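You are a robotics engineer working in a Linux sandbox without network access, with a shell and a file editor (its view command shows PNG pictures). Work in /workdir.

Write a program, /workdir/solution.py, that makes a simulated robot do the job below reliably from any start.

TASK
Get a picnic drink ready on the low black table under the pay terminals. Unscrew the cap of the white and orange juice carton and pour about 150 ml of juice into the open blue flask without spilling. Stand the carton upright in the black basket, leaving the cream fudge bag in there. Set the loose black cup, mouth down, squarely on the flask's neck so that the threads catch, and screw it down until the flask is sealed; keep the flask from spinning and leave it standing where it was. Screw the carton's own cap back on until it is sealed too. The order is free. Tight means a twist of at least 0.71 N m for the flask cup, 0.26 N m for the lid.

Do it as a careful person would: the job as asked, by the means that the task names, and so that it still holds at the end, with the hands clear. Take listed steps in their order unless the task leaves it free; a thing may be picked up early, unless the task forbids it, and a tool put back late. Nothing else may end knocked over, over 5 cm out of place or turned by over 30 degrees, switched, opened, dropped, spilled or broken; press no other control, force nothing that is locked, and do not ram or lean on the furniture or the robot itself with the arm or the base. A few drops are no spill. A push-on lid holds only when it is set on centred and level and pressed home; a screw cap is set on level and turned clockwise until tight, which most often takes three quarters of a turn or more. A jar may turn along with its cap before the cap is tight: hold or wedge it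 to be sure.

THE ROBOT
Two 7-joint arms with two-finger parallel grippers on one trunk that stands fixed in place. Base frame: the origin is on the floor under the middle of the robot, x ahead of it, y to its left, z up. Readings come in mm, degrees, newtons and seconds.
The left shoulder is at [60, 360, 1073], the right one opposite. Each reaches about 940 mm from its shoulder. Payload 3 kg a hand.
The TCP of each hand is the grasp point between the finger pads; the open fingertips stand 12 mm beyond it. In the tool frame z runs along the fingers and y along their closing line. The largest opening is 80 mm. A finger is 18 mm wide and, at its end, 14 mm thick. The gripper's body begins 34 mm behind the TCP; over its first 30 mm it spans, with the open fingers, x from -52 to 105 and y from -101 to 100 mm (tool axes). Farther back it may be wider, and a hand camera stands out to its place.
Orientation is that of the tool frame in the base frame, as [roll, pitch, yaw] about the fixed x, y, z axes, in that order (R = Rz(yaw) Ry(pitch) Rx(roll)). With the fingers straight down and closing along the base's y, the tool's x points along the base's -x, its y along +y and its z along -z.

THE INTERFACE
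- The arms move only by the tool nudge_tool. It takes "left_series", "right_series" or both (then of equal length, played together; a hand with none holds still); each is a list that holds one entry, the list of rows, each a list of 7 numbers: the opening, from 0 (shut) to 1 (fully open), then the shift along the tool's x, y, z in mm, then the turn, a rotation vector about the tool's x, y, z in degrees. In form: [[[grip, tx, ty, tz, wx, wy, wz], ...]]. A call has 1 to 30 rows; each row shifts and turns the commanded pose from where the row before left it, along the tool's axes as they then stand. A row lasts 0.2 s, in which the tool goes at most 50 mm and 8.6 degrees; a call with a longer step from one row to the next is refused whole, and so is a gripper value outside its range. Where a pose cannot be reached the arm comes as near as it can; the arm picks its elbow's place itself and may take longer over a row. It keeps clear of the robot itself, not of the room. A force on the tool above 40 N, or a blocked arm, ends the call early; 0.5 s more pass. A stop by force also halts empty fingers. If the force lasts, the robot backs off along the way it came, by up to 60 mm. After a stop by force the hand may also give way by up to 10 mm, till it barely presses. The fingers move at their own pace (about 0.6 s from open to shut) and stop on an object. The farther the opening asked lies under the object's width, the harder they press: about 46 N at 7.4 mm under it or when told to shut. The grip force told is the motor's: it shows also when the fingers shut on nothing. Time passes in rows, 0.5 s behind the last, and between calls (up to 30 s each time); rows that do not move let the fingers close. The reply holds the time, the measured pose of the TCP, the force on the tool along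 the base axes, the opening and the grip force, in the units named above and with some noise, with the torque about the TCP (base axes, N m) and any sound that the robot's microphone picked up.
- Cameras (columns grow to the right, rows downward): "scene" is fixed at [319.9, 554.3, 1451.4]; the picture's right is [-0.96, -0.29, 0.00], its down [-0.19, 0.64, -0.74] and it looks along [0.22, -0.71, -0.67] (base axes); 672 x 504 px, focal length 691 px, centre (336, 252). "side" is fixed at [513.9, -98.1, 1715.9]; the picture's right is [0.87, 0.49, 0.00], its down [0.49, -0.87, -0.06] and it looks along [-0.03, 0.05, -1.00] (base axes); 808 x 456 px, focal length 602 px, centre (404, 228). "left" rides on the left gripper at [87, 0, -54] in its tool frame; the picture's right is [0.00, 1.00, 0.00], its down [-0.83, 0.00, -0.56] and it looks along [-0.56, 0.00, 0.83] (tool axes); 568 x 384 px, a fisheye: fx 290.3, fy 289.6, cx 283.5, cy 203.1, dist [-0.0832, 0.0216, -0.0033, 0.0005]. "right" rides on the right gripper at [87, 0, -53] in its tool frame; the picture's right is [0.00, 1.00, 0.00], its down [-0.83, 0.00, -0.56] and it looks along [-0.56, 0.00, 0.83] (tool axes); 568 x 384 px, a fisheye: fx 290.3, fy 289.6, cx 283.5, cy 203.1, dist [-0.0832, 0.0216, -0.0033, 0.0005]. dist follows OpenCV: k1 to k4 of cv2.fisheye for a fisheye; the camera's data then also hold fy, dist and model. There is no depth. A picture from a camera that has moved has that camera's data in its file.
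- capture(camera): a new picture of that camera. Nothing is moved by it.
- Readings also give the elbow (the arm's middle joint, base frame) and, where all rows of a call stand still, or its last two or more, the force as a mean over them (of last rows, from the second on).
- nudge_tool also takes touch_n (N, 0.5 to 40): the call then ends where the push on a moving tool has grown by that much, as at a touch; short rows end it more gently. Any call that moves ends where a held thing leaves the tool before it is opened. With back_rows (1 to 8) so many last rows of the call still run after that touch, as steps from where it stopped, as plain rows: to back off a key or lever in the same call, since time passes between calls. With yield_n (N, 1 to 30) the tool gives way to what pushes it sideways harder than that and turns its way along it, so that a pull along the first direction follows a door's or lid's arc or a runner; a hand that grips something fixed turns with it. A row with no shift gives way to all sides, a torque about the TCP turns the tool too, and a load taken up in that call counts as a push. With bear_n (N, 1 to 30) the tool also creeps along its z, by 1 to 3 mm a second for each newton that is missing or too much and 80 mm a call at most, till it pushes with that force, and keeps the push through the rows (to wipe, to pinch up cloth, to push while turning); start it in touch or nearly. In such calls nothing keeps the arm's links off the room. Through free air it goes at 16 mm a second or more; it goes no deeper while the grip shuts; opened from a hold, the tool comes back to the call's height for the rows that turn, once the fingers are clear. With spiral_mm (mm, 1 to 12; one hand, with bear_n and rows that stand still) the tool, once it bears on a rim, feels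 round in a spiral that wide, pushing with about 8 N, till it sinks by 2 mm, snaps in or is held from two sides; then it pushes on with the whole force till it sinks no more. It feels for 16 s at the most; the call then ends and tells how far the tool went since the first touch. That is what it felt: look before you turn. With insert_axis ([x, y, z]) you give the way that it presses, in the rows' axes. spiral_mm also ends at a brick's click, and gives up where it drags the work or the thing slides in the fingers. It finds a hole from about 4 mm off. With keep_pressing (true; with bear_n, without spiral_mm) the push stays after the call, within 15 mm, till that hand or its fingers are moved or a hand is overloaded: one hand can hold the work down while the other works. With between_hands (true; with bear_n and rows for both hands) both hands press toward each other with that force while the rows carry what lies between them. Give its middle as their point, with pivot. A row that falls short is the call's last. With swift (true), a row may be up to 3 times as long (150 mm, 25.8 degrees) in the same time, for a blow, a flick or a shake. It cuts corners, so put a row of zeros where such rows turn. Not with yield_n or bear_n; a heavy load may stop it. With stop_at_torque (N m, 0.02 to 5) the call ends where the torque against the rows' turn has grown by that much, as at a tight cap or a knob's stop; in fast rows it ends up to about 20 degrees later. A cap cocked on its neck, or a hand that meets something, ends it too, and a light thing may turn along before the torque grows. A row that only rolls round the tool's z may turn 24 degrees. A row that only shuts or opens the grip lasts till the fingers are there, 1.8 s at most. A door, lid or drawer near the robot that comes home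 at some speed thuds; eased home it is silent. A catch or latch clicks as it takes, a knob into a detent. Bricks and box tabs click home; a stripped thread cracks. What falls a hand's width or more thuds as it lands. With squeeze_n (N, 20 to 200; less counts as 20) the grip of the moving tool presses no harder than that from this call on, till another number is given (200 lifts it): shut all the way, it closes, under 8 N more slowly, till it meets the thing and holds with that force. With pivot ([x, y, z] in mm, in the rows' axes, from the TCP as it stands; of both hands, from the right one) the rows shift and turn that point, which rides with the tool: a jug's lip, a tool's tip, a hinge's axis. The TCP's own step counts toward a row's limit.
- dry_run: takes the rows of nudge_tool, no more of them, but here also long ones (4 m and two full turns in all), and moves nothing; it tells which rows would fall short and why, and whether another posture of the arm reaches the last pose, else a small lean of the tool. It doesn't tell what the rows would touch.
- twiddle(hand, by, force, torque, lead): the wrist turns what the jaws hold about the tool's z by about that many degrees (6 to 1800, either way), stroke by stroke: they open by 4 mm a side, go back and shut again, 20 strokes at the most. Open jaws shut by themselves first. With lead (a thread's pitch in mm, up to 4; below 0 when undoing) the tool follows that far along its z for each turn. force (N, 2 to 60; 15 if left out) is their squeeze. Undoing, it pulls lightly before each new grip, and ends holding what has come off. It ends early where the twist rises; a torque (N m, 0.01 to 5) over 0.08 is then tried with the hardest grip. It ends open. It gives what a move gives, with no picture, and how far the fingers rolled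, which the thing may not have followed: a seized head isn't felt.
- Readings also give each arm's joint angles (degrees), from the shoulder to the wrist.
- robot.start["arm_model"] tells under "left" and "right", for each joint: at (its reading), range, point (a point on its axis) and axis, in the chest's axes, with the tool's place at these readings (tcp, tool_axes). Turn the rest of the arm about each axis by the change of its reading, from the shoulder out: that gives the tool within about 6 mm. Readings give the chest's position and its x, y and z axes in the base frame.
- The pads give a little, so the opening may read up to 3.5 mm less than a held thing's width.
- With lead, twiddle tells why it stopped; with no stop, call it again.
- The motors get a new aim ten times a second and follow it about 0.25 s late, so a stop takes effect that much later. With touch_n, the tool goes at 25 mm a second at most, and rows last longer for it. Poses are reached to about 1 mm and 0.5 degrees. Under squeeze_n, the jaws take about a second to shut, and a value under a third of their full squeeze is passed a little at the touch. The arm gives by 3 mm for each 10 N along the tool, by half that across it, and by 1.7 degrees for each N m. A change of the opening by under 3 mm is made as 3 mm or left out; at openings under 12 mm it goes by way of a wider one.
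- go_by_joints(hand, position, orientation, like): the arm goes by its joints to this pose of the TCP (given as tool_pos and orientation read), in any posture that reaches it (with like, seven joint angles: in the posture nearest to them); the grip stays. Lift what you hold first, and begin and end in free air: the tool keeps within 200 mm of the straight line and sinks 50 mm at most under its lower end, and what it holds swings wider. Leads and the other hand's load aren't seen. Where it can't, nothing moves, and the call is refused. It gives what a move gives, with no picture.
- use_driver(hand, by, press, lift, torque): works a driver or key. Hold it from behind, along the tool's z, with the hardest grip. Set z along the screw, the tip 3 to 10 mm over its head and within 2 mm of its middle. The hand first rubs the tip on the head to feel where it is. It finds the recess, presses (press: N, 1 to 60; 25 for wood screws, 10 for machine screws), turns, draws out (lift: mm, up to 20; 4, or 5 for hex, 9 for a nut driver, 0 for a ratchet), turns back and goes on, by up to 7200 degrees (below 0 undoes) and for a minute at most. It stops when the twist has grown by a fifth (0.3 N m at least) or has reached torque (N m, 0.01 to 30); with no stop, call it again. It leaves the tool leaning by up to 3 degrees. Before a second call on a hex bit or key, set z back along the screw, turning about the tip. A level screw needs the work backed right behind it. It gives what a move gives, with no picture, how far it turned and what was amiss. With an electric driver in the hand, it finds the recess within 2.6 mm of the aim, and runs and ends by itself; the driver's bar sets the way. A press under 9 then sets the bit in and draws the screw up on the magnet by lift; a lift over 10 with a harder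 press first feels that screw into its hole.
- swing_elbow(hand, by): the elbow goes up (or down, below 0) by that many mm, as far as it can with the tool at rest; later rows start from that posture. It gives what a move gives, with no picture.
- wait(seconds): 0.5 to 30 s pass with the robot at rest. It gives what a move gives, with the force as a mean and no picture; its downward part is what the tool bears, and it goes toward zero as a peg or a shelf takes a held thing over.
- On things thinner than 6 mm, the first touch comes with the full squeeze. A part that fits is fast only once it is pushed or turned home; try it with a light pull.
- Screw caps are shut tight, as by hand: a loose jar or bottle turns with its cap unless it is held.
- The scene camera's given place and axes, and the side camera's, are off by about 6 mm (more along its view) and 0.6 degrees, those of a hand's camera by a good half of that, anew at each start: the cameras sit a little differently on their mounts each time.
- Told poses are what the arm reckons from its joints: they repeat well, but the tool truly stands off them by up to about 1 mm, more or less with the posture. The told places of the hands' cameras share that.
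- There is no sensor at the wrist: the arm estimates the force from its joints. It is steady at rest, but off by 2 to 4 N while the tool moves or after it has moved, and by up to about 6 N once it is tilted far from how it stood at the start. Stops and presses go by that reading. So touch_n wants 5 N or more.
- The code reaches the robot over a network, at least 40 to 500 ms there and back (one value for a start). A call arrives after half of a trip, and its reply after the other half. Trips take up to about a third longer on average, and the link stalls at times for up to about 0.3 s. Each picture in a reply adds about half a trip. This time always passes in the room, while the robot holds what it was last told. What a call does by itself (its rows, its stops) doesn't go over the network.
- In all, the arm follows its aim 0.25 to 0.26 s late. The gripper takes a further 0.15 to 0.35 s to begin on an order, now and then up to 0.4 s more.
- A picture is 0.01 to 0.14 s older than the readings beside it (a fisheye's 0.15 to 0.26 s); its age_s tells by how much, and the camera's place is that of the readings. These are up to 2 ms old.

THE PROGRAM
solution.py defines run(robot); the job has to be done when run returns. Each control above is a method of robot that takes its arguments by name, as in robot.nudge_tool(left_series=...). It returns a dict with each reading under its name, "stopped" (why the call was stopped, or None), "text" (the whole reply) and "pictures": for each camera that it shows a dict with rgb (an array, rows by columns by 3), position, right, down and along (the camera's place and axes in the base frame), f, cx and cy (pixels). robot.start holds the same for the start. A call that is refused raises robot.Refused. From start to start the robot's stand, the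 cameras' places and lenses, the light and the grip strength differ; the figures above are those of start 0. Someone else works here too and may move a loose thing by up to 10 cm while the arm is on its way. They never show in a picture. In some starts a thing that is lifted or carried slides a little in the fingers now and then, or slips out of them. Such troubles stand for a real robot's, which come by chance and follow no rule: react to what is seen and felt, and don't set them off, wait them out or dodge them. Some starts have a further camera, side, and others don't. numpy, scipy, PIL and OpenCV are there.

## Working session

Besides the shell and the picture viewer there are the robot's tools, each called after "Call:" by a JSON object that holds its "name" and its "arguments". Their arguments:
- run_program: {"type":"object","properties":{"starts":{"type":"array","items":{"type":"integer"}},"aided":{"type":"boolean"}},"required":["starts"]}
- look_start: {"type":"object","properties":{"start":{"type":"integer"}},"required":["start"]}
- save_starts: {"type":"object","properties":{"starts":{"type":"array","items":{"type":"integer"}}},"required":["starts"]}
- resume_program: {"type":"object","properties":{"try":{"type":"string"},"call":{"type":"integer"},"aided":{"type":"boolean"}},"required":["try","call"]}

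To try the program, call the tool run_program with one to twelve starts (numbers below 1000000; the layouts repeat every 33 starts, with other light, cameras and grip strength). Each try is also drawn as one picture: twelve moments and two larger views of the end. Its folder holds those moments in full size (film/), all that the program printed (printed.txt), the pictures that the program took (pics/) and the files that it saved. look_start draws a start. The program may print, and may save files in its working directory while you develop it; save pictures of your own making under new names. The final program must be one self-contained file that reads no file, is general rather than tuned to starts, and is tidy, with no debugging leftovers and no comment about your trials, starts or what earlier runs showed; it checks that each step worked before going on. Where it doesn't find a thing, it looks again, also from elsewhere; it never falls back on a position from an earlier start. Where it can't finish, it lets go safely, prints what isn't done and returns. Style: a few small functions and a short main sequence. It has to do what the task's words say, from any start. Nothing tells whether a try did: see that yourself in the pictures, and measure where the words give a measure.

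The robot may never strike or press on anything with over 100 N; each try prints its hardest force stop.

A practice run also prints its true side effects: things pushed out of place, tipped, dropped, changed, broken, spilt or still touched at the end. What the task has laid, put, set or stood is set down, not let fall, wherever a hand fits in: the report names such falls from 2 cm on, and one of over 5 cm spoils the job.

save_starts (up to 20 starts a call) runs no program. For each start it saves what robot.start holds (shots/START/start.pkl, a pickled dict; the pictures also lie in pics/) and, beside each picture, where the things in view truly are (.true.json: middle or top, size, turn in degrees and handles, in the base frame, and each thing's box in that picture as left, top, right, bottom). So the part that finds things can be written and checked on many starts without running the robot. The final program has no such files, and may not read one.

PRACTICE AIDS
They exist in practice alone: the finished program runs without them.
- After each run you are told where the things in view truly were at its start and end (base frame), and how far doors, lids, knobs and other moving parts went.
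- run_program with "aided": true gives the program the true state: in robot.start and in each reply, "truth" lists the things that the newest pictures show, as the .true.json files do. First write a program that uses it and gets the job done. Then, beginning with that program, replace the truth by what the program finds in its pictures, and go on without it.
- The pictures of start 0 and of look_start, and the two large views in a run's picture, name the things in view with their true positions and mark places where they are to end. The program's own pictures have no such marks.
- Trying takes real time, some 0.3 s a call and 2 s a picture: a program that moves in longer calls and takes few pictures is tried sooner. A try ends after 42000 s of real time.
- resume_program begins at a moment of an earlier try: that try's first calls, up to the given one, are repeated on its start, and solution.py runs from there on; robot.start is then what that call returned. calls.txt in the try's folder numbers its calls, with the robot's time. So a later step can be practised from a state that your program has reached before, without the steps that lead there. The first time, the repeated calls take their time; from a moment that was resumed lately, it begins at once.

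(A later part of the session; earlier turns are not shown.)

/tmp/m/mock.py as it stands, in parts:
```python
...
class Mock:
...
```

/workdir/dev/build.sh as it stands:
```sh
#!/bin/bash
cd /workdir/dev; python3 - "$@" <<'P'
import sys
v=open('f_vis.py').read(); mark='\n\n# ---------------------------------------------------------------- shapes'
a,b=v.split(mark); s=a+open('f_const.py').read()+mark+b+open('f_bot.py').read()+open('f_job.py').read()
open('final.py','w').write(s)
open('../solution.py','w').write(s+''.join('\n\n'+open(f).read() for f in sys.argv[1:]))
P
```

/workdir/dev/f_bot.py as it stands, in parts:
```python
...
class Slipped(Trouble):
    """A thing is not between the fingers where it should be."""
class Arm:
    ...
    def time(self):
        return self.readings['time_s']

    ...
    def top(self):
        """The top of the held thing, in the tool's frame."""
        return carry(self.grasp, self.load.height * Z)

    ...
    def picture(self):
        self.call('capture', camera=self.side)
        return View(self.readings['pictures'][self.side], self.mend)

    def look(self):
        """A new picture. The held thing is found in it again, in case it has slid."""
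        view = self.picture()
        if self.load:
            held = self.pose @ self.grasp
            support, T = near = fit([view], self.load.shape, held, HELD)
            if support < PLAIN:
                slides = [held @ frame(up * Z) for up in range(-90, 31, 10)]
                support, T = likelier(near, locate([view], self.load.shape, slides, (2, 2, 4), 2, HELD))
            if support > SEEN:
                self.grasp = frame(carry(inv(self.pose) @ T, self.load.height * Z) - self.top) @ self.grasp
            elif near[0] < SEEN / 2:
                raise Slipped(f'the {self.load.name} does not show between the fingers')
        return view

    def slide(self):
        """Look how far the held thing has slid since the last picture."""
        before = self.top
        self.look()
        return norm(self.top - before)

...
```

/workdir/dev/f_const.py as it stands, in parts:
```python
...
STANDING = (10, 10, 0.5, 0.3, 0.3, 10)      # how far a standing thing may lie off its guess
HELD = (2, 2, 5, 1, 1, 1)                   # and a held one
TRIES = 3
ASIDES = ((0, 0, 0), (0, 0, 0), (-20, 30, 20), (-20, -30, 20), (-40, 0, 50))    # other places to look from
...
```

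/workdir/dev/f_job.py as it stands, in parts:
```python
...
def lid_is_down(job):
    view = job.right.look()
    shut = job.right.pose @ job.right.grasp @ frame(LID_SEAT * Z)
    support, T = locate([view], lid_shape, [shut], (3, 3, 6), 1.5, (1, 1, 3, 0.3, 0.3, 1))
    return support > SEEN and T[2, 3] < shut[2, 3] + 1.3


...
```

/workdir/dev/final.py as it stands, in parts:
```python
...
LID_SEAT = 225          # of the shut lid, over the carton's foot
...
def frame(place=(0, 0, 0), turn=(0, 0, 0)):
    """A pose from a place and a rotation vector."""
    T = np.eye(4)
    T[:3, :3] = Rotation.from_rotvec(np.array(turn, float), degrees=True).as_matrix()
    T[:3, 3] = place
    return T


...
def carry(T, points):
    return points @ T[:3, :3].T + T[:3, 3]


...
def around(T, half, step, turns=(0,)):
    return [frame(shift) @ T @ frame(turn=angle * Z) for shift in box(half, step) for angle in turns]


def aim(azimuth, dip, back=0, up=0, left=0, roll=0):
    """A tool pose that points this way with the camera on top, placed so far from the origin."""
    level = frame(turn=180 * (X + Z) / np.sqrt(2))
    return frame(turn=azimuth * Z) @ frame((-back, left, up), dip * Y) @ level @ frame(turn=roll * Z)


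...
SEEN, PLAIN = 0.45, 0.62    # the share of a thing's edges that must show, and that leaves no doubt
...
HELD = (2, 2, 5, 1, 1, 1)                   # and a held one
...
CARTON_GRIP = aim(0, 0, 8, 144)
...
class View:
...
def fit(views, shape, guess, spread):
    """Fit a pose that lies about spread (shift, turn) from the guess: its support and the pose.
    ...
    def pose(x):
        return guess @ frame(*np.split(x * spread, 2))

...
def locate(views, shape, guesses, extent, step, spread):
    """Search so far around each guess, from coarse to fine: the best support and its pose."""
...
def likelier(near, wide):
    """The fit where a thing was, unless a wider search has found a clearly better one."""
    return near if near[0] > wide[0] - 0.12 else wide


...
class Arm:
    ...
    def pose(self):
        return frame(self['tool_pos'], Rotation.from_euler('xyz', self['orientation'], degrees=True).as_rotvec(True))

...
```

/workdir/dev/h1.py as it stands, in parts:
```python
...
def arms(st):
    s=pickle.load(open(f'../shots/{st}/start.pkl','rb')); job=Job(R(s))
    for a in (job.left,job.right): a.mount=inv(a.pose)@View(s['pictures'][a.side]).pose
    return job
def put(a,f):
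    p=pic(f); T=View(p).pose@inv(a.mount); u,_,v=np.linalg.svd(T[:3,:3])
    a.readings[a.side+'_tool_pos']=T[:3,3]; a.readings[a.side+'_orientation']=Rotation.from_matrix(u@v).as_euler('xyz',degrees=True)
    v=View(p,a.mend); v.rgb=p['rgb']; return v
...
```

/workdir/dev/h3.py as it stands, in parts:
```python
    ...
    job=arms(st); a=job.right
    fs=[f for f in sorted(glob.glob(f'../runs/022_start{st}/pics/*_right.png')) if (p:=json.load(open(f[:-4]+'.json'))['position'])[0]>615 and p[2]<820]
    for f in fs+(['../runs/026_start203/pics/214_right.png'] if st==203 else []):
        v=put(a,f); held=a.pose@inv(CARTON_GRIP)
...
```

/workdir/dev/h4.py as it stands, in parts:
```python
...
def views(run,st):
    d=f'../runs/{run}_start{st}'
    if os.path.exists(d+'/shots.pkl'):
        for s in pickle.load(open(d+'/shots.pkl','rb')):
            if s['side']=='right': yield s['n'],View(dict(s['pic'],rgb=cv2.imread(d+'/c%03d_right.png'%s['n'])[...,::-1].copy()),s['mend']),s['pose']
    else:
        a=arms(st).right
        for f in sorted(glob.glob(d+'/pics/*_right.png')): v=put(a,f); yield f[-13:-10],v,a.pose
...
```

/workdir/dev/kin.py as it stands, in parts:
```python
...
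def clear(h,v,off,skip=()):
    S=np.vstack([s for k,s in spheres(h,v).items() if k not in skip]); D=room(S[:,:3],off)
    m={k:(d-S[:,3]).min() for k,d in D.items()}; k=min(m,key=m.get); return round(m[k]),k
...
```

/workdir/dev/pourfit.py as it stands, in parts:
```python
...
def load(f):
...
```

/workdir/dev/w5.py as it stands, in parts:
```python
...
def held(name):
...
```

```bash
cd /workdir/dev; cat > h6.py <<'P'
from h1 import *
LOOSE=(5,5,5,3,3,3)
for run,sts in (('022',[s for s in range(200,212) if s!=210]),('026',[203]),('024',[210]),('015',range(100,112)),('013',(21,26,28,29,30)),('014',(23,24,25,27,31))):
  for st in sts:
    job=arms(st); a=job.right
    fs=[f for f in sorted(glob.glob(f'../runs/{run}_start{st}/pics/*_right.png')) if (p:=json.load(open(f[:-4]+'.json'))['position'])[0]>615 and p[2]<820]
    for f in fs[-1:]:
        v=put(a,f); held=a.pose@inv(CARTON_GRIP)
        s,T=n=fit([v],carton_shape,held,HELD)
        if s<PLAIN: s,T=likelier(n,locate([v],carton_shape,[held@frame(u*Z) for u in range(-90,31,10)],(2,2,4),2,HELD))
        old=frame(carry(T,233*Z)-carry(held,233*Z))@held if s>SEEN else held
        s2,T2=locate([v],carton_shape,[held],(8,4,8),2,LOOSE)
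        s3,T3=locate([v],carton_shape,around(held,(4,0,4),4),(4,4,4),2,LOOSE)
        out=[]
        for sc,C in ((s,old),(s2,T2),(s3,T3)):
            shut=C@frame(LID_SEAT*Z); sl,L=locate([v],lid_shape,[shut],(3,3,6),1.5,(1,1,3,.3,.3,1)); out.append('c %.2f lid %.2f %s'%(sc,sl,(L-shut)[:3,3]))
        print(run,st,' | '.join(out))
P
python3 -W ignore h6.py; python3 - <<'P'
import cv2,numpy as np
cv2.imwrite('/workdir/dev/n1.png',np.hstack([cv2.imread(f'/workdir/runs/022_start207/pics/{k}_right.png') for k in ('133','166')]))
P
```

```text
022 200 c 0.62 lid 0.90 [-1.4  0.3  0.3] | c 0.78 lid 0.92 [-1.   0.2  0.5] | c 0.79 lid 0.93 [-1.   0.2  0.5]
022 201 c 0.76 lid 0.97 [-0.7  0.3  0.3] | c 0.76 lid 0.92 [-0.8  0.3  0.4] | c 0.76 lid 0.93 [-0.7  0.3  0.4]
022 202 c 0.81 lid 0.92 [-1.   0.3  0.2] | c 0.80 lid 0.93 [-1.   0.4  0.2] | c 0.81 lid 0.92 [-0.8  0.4  0.2]
022 203 c 0.68 lid 0.76 [-0.1  0.3  0.2] | c 0.76 lid 0.95 [-1.6 -0.1  0.4] | c 0.76 lid 0.95 [-1.6 -0.1  0.4]
022 204 c 0.69 lid 0.85 [-0.9  0.4  0.3] | c 0.78 lid 0.92 [-0.4  0.4  0. ] | c 0.78 lid 0.90 [-0.4  0.4  0. ]
022 205 c 0.85 lid 0.85 [ 1.3 -0.7 -0.2] | c 0.82 lid 0.85 [ 1.3 -0.6 -0. ] | c 0.84 lid 0.85 [ 1.3 -0.6 -0. ]
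022 206 c 0.66 lid 0.85 [-0.5  0.9  0.5] | c 0.71 lid 0.96 [-0.3  0.8  0.2] | c 0.71 lid 0.93 [-0.3  0.8  0.3]
022 207 c 0.66 lid 0.83 [-1.3  0.4  0.3] | c 0.67 lid 0.82 [-1.4  0.5  0.3] | c 0.67 lid 0.82 [-1.4  0.5  0.3]
022 208 c 0.77 lid 0.71 [1.4 0.5 0.3] | c 0.76 lid 0.71 [1.4 0.5 0.2] | c 0.78 lid 0.71 [1.4 0.5 0.2]
022 209 c 0.42 lid 0.80 [-6.9  0.5  0.7] | c 0.62 lid 0.97 [-0.8  0.4  0.3] | c 0.63 lid 0.98 [-0.8  0.4  0.3]
022 211 c 0.75 lid 0.94 [-0.5  0.3  0.2] | c 0.75 lid 0.81 [-0.3  0.3  0.2] | c 0.78 lid 0.83 [-0.3  0.4  0.2]
026 203 c 0.38 lid 0.73 [ 0.6  0.1 -4.3] | c 0.68 lid 0.95 [-1.6 -0.4  0.8] | c 0.69 lid 0.95 [-1.6 -0.4  0.8]
024 210 c 0.73 lid 0.93 [-0.7  0.2 -0. ] | c 0.81 lid 0.93 [-0.6  0.2  0.2] | c 0.81 lid 0.93 [-0.6  0.2  0.2]
```

View /workdir/dev/n1.png

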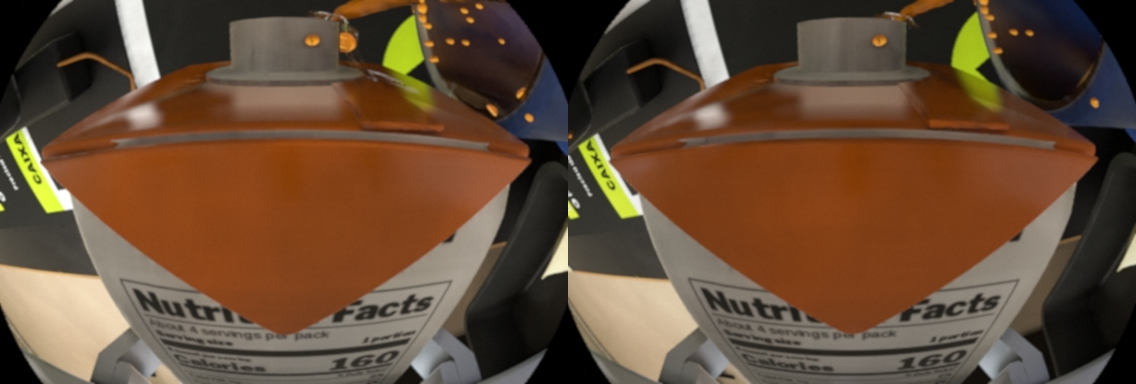

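```bash
cd /workdir/dev; python3 - <<'P'
def sub(f,a,b):
    s=open(f).read(); assert s.count(a)==1,(f,a); open(f,'w').write(s.replace(a,b))
s=open('f_bot.py').read(); i=s.index('    def look(self):'); j=s.index('    def slide(self):')
open('f_bot.py','w').write(s[:i]+'''    def follow(self, view):
        """Find the held thing again, searching further round the less it shows where it was."""
        held, shape = self.pose @ self.grasp, self.load.shape
        slides = [held @ frame(up * Z) for up in range(-90, 21, 10)]
        support, T = near = fit([view], shape, held, HELD)
        for enough, extent, spread in ((PLAIN, (2, 2, 4), HELD), (SEEN, (6, 6, 4), JOLTED)):
            if support < enough:
                support, T = likelier(near, locate([view], shape, slides, extent, 2, spread))
        if support >= SEEN:
            self.grasp = frame(carry(inv(self.pose) @ T, self.load.height * Z) - self.top) @ self.grasp
        elif near[0] < SEEN / 2:
            raise Slipped(f'the {self.load.name} does not show between the fingers')

    def look(self):
        """A new picture, which also tells whether the held thing has slid."""
        view = self.picture()
        if self.load:
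            self.follow(view)
        return view

'''+s[j:])
sub('f_const.py','''HELD = (2, 2, 5, 1, 1, 1)                   # and a held one
''','''HELD = (2, 2, 5, 1, 1, 1)                   # a held one
JOLTED = (5, 5, 5, 3, 3, 3)                 # and one that has shifted in the fingers
''')
sub('f_job.py','shut[2, 3] + 1.3','shut[2, 3] + 1.5')
P
./build.sh; cat > h7.py <<'P'
from h1 import *
import time
_fit=final.fit; last=[]
def f2(*a):
    r=_fit(*a); last.append(r[0]); return r
final.fit=f2
for st in range(200,212):
    job=arms(st); out=[]; lo={}
    def step(a,f):
        v=put(a,f); b=a.top; last.clear(); t=time.time()
        try: a.follow(v)
        except Slipped as e: out.append(f'{f[-13:-4]} LOST {a.load.name} {last[0]:.2f} {max(last):.2f}'); return
        lo[a.load.name]=min(lo.get(a.load.name,1),round(max(last),2))
        if norm(a.top-b)>2.5 or len(last)>5: out.append('%s %s %s n%d %.1fs'%(f.split('/')[-1][:5],a.load.name,a.top-b,len(last),time.time()-t))
    d=f'../runs/022_start{st}/pics/'; R_=sorted(glob.glob(d+'*_right.png')); L_=sorted(glob.glob(d+'*_left.png'))
    a=job.right; a.load=job.carton; a.grasp=inv(CARTON_GRIP); skip=0
    for f in R_[4:(-10 if st!=206 else -11) if st!=210 else 7]:
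        if skip: skip-=1; continue
        put(a,f)
        if a.pose[2,3]<720: a.grasp=inv(CARTON_GRIP)
        step(a,f)
        if st in(205,206) and a.top[0]<50: skip=2
    if st==203: a.grasp=inv(CARTON_GRIP); step(a,'../runs/026_start203/pics/214_right.png')
    if st!=210:
        a.load=job.cup; a.grasp=inv(aim(-30,22,7,47))
        for f in R_[-7:-2]: step(a,f)
    a=job.left; a.load=job.lid; a.grasp=inv(aim(120,90,up=12))
    for f in L_[4:-2]:
        put(a,f)
        if a.pose[2,2]<-.99 or a.pose[1,3]>240: step(a,f)
    print(st,{k:float(v) for k,v in lo.items()},' | '.join(out))
P
python3 -W ignore h7.py
```

```text
200 {'carton': 0.59, 'cup': 0.87, 'lid': 0.7} 
201 {'carton': 0.61, 'cup': 0.84, 'lid': 0.72} 014_r carton [-2.6 -0.2  2.3] n1 0.0s
202 {'carton': 0.61, 'cup': 0.81, 'lid': 0.65} 015_r carton [-2.6  0.1  2.1] n1 0.0s
203 {'carton': 0.47, 'cup': 0.85, 'lid': 0.68} 033_r carton [-3.9  0.2  1. ] n1 0.0s | 214_r carton [-5.5 -0.9  1.8] n9 0.3s
204 {'carton': 0.56, 'cup': 0.74, 'lid': 0.75} 014_r carton [-2.2  0.2  1.7] n1 0.0s | 142_r carton [-5.9  0.4  1.1] n5 0.1s | 150_r carton [-6.7 -0.2  0.2] n5 0.1s | 144_l lid [-0.2  0.   2.9] n1 0.0s
205 {'carton': 0.64, 'cup': 0.9, 'lid': 0.6} 032_r carton [-39.7   0.1  -0.9] n5 0.1s | 058_r carton [-5.2 -0.   0.9] n5 0.1s | 164_r carton [-4.8  0.4  0.3] n5 0.1s | 172_r carton [-12.9  -0.3   1.5] n5 0.1s | 199_r carton [-6.3 -0.1  0.3] n5 0.1s
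206 {'carton': 0.53, 'cup': 0.73, 'lid': 0.68} 015_r carton [-1.5  0.1  3.1] n5 0.1s | 033_r carton [-46.   -0.   -2.7] n5 0.1s | 164_r carton [-6.4  0.5  1. ] n5 0.1s | 243_r cup [-6.6  0.1  3.6] n5 0.1s
207 {'carton': 0.41, 'cup': 0.72, 'lid': 0.65} 015_r carton [-2.7 -0.4  1.7] n1 0.0s | 125_r carton [0. 0. 0.] n9 0.3s | 133_r carton [0. 0. 0.] n9 0.3s | 166_r carton [0. 0. 0.] n9 0.3s | 154_l lid [-0.8 -0.   2.9] n1 0.0s
208 {'carton': 0.54, 'cup': 0.71, 'lid': 0.68} 014_r carton [-2.1 -0.3  2.1] n1 0.0s
209 {'carton': 0.56, 'cup': 0.67, 'lid': 0.83} 039_r carton [-3.7 -0.3  0.7] n1 0.0s | 149_r carton [-16.3   0.1   1.9] n5 0.1s | 180_r carton [-13.8  -0.4   1.2] n5 0.1s
210 {'carton': 0.64, 'lid': 0.68} 033_r carton [-75.5  -0.7  -0.1] n5 0.1s | 174_l lid [-0.  -0.   3.1] n1 0.0s
211 {'carton': 0.62, 'cup': 0.67, 'lid': 0.72} 014_r carton [-2.9  0.2  2.6] n1 0.0s
```

```bash
cd /workdir/dev; sed -n '1,/^tt=/p' h4.py > h8.py; cat >> h8.py <<'P'
base=carton_shape
data=[(run,st,list(views(run,st))) for run,sts in (('022',[203,204,205,206,207,208,209]),('019',(100,101,106,109)),('013',(21,28,31))) for st in sts]
for fo,fl in ((9,8),(6,8),(6,5),(5,4),(4,4)):
    shape=lambda eye:[(p,c,s,fo if c=='orange' else fl) for p,c,s,_ in base(eye)]
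    true,neg,slid,gain=[],[],[],[]
    for run,st,V in data:
        g=inv(CARTON_GRIP)
        for n,v,pose in V:
            o=v.channel['orange'][60:330,200:370]
            if (o>25).mean()<.35: g=inv(CARTON_GRIP); continue
            if pose[2,3]<720: g=inv(CARTON_GRIP)
            held=pose@g; nr=fit([v],shape,held,HELD); top=lambda T:carry(inv(pose)@T,233*Z)
            w=locate([v],shape,[held@frame(u*Z) for u in range(-90,21,10)],(2,2,4),2,HELD)
            if 750<pose[2,3]<775 and pose[2,0]>.99: neg.append(max(w[0],locate([v],shape,[held@frame(u*Z) for u in range(-90,21,10)],(6,6,4),2,JOLTED)[0])); continue
            s,T=likelier(nr,w); true.append(s)
            if T is w[1]: slid.append(nr[0])
            elif norm(top(w[1])-top(T))>3: gain.append(w[0]-nr[0])
            g=frame(top(T)-top(held))@g
    print(fo,fl,'true',np.percentile(true,[0,1,5,50])*100,'neg max %.2f'%max(neg),'slid',np.sort(slid)[-5:]*100,'rival',len(gain),np.sort(gain)[-3:]*100,flush=True)
P
time python3 -W ignore h8.py
```

```text
9 8 true [38.8 45.6 54.6 63.2] neg max 0.38 slid [20.4 32.2 39.5 52.6 59.2] rival 1 [-1.]
6 8 true [41.3 52.6 57.1 64.5] neg max 0.40 slid [17.8 19.1 21.7 39.5 59.2] rival 1 [2.7]
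6 5 true [44.3 53.6 57.9 65.1] neg max 0.40 slid [19.7 20.4 22.4 40.1 59.2] rival 2 [1.9 9.9]
5 4 true [44.3 53.9 58.8 65.8] neg max 0.41 slid [19.1 21.1 40.8 53.9 59.2] rival 2 [ 1.9 11.8]
4 4 true [44.3 54.9 59.  65.9] neg max 0.43 slid [19.7 19.7 21.1 41.4 59.2] rival 1 [8.6]
real	3m53.839s
user	3m49.900s
sys	0m2.749s
```

```bash
cd /workdir/dev; ./build.sh x_log.py; python3 -m py_compile ../solution.py && echo compiled; timeout 500 python3 -W ignore -c "import mock,numpy as np,final as S; m=mock.Mock(400,.2,10,1.5,0,np.random.default_rng(0)); S.run(m)" | tail -5; cp final.py old/final_027.py; df -h /workdir | tail -1
```

```text
compiled
Poured about 150 ml.
Done: the juice is in the flask, the carton is in the basket, and both are sealed.
/dev/vda        252G  3.2G   78G   4% /
```

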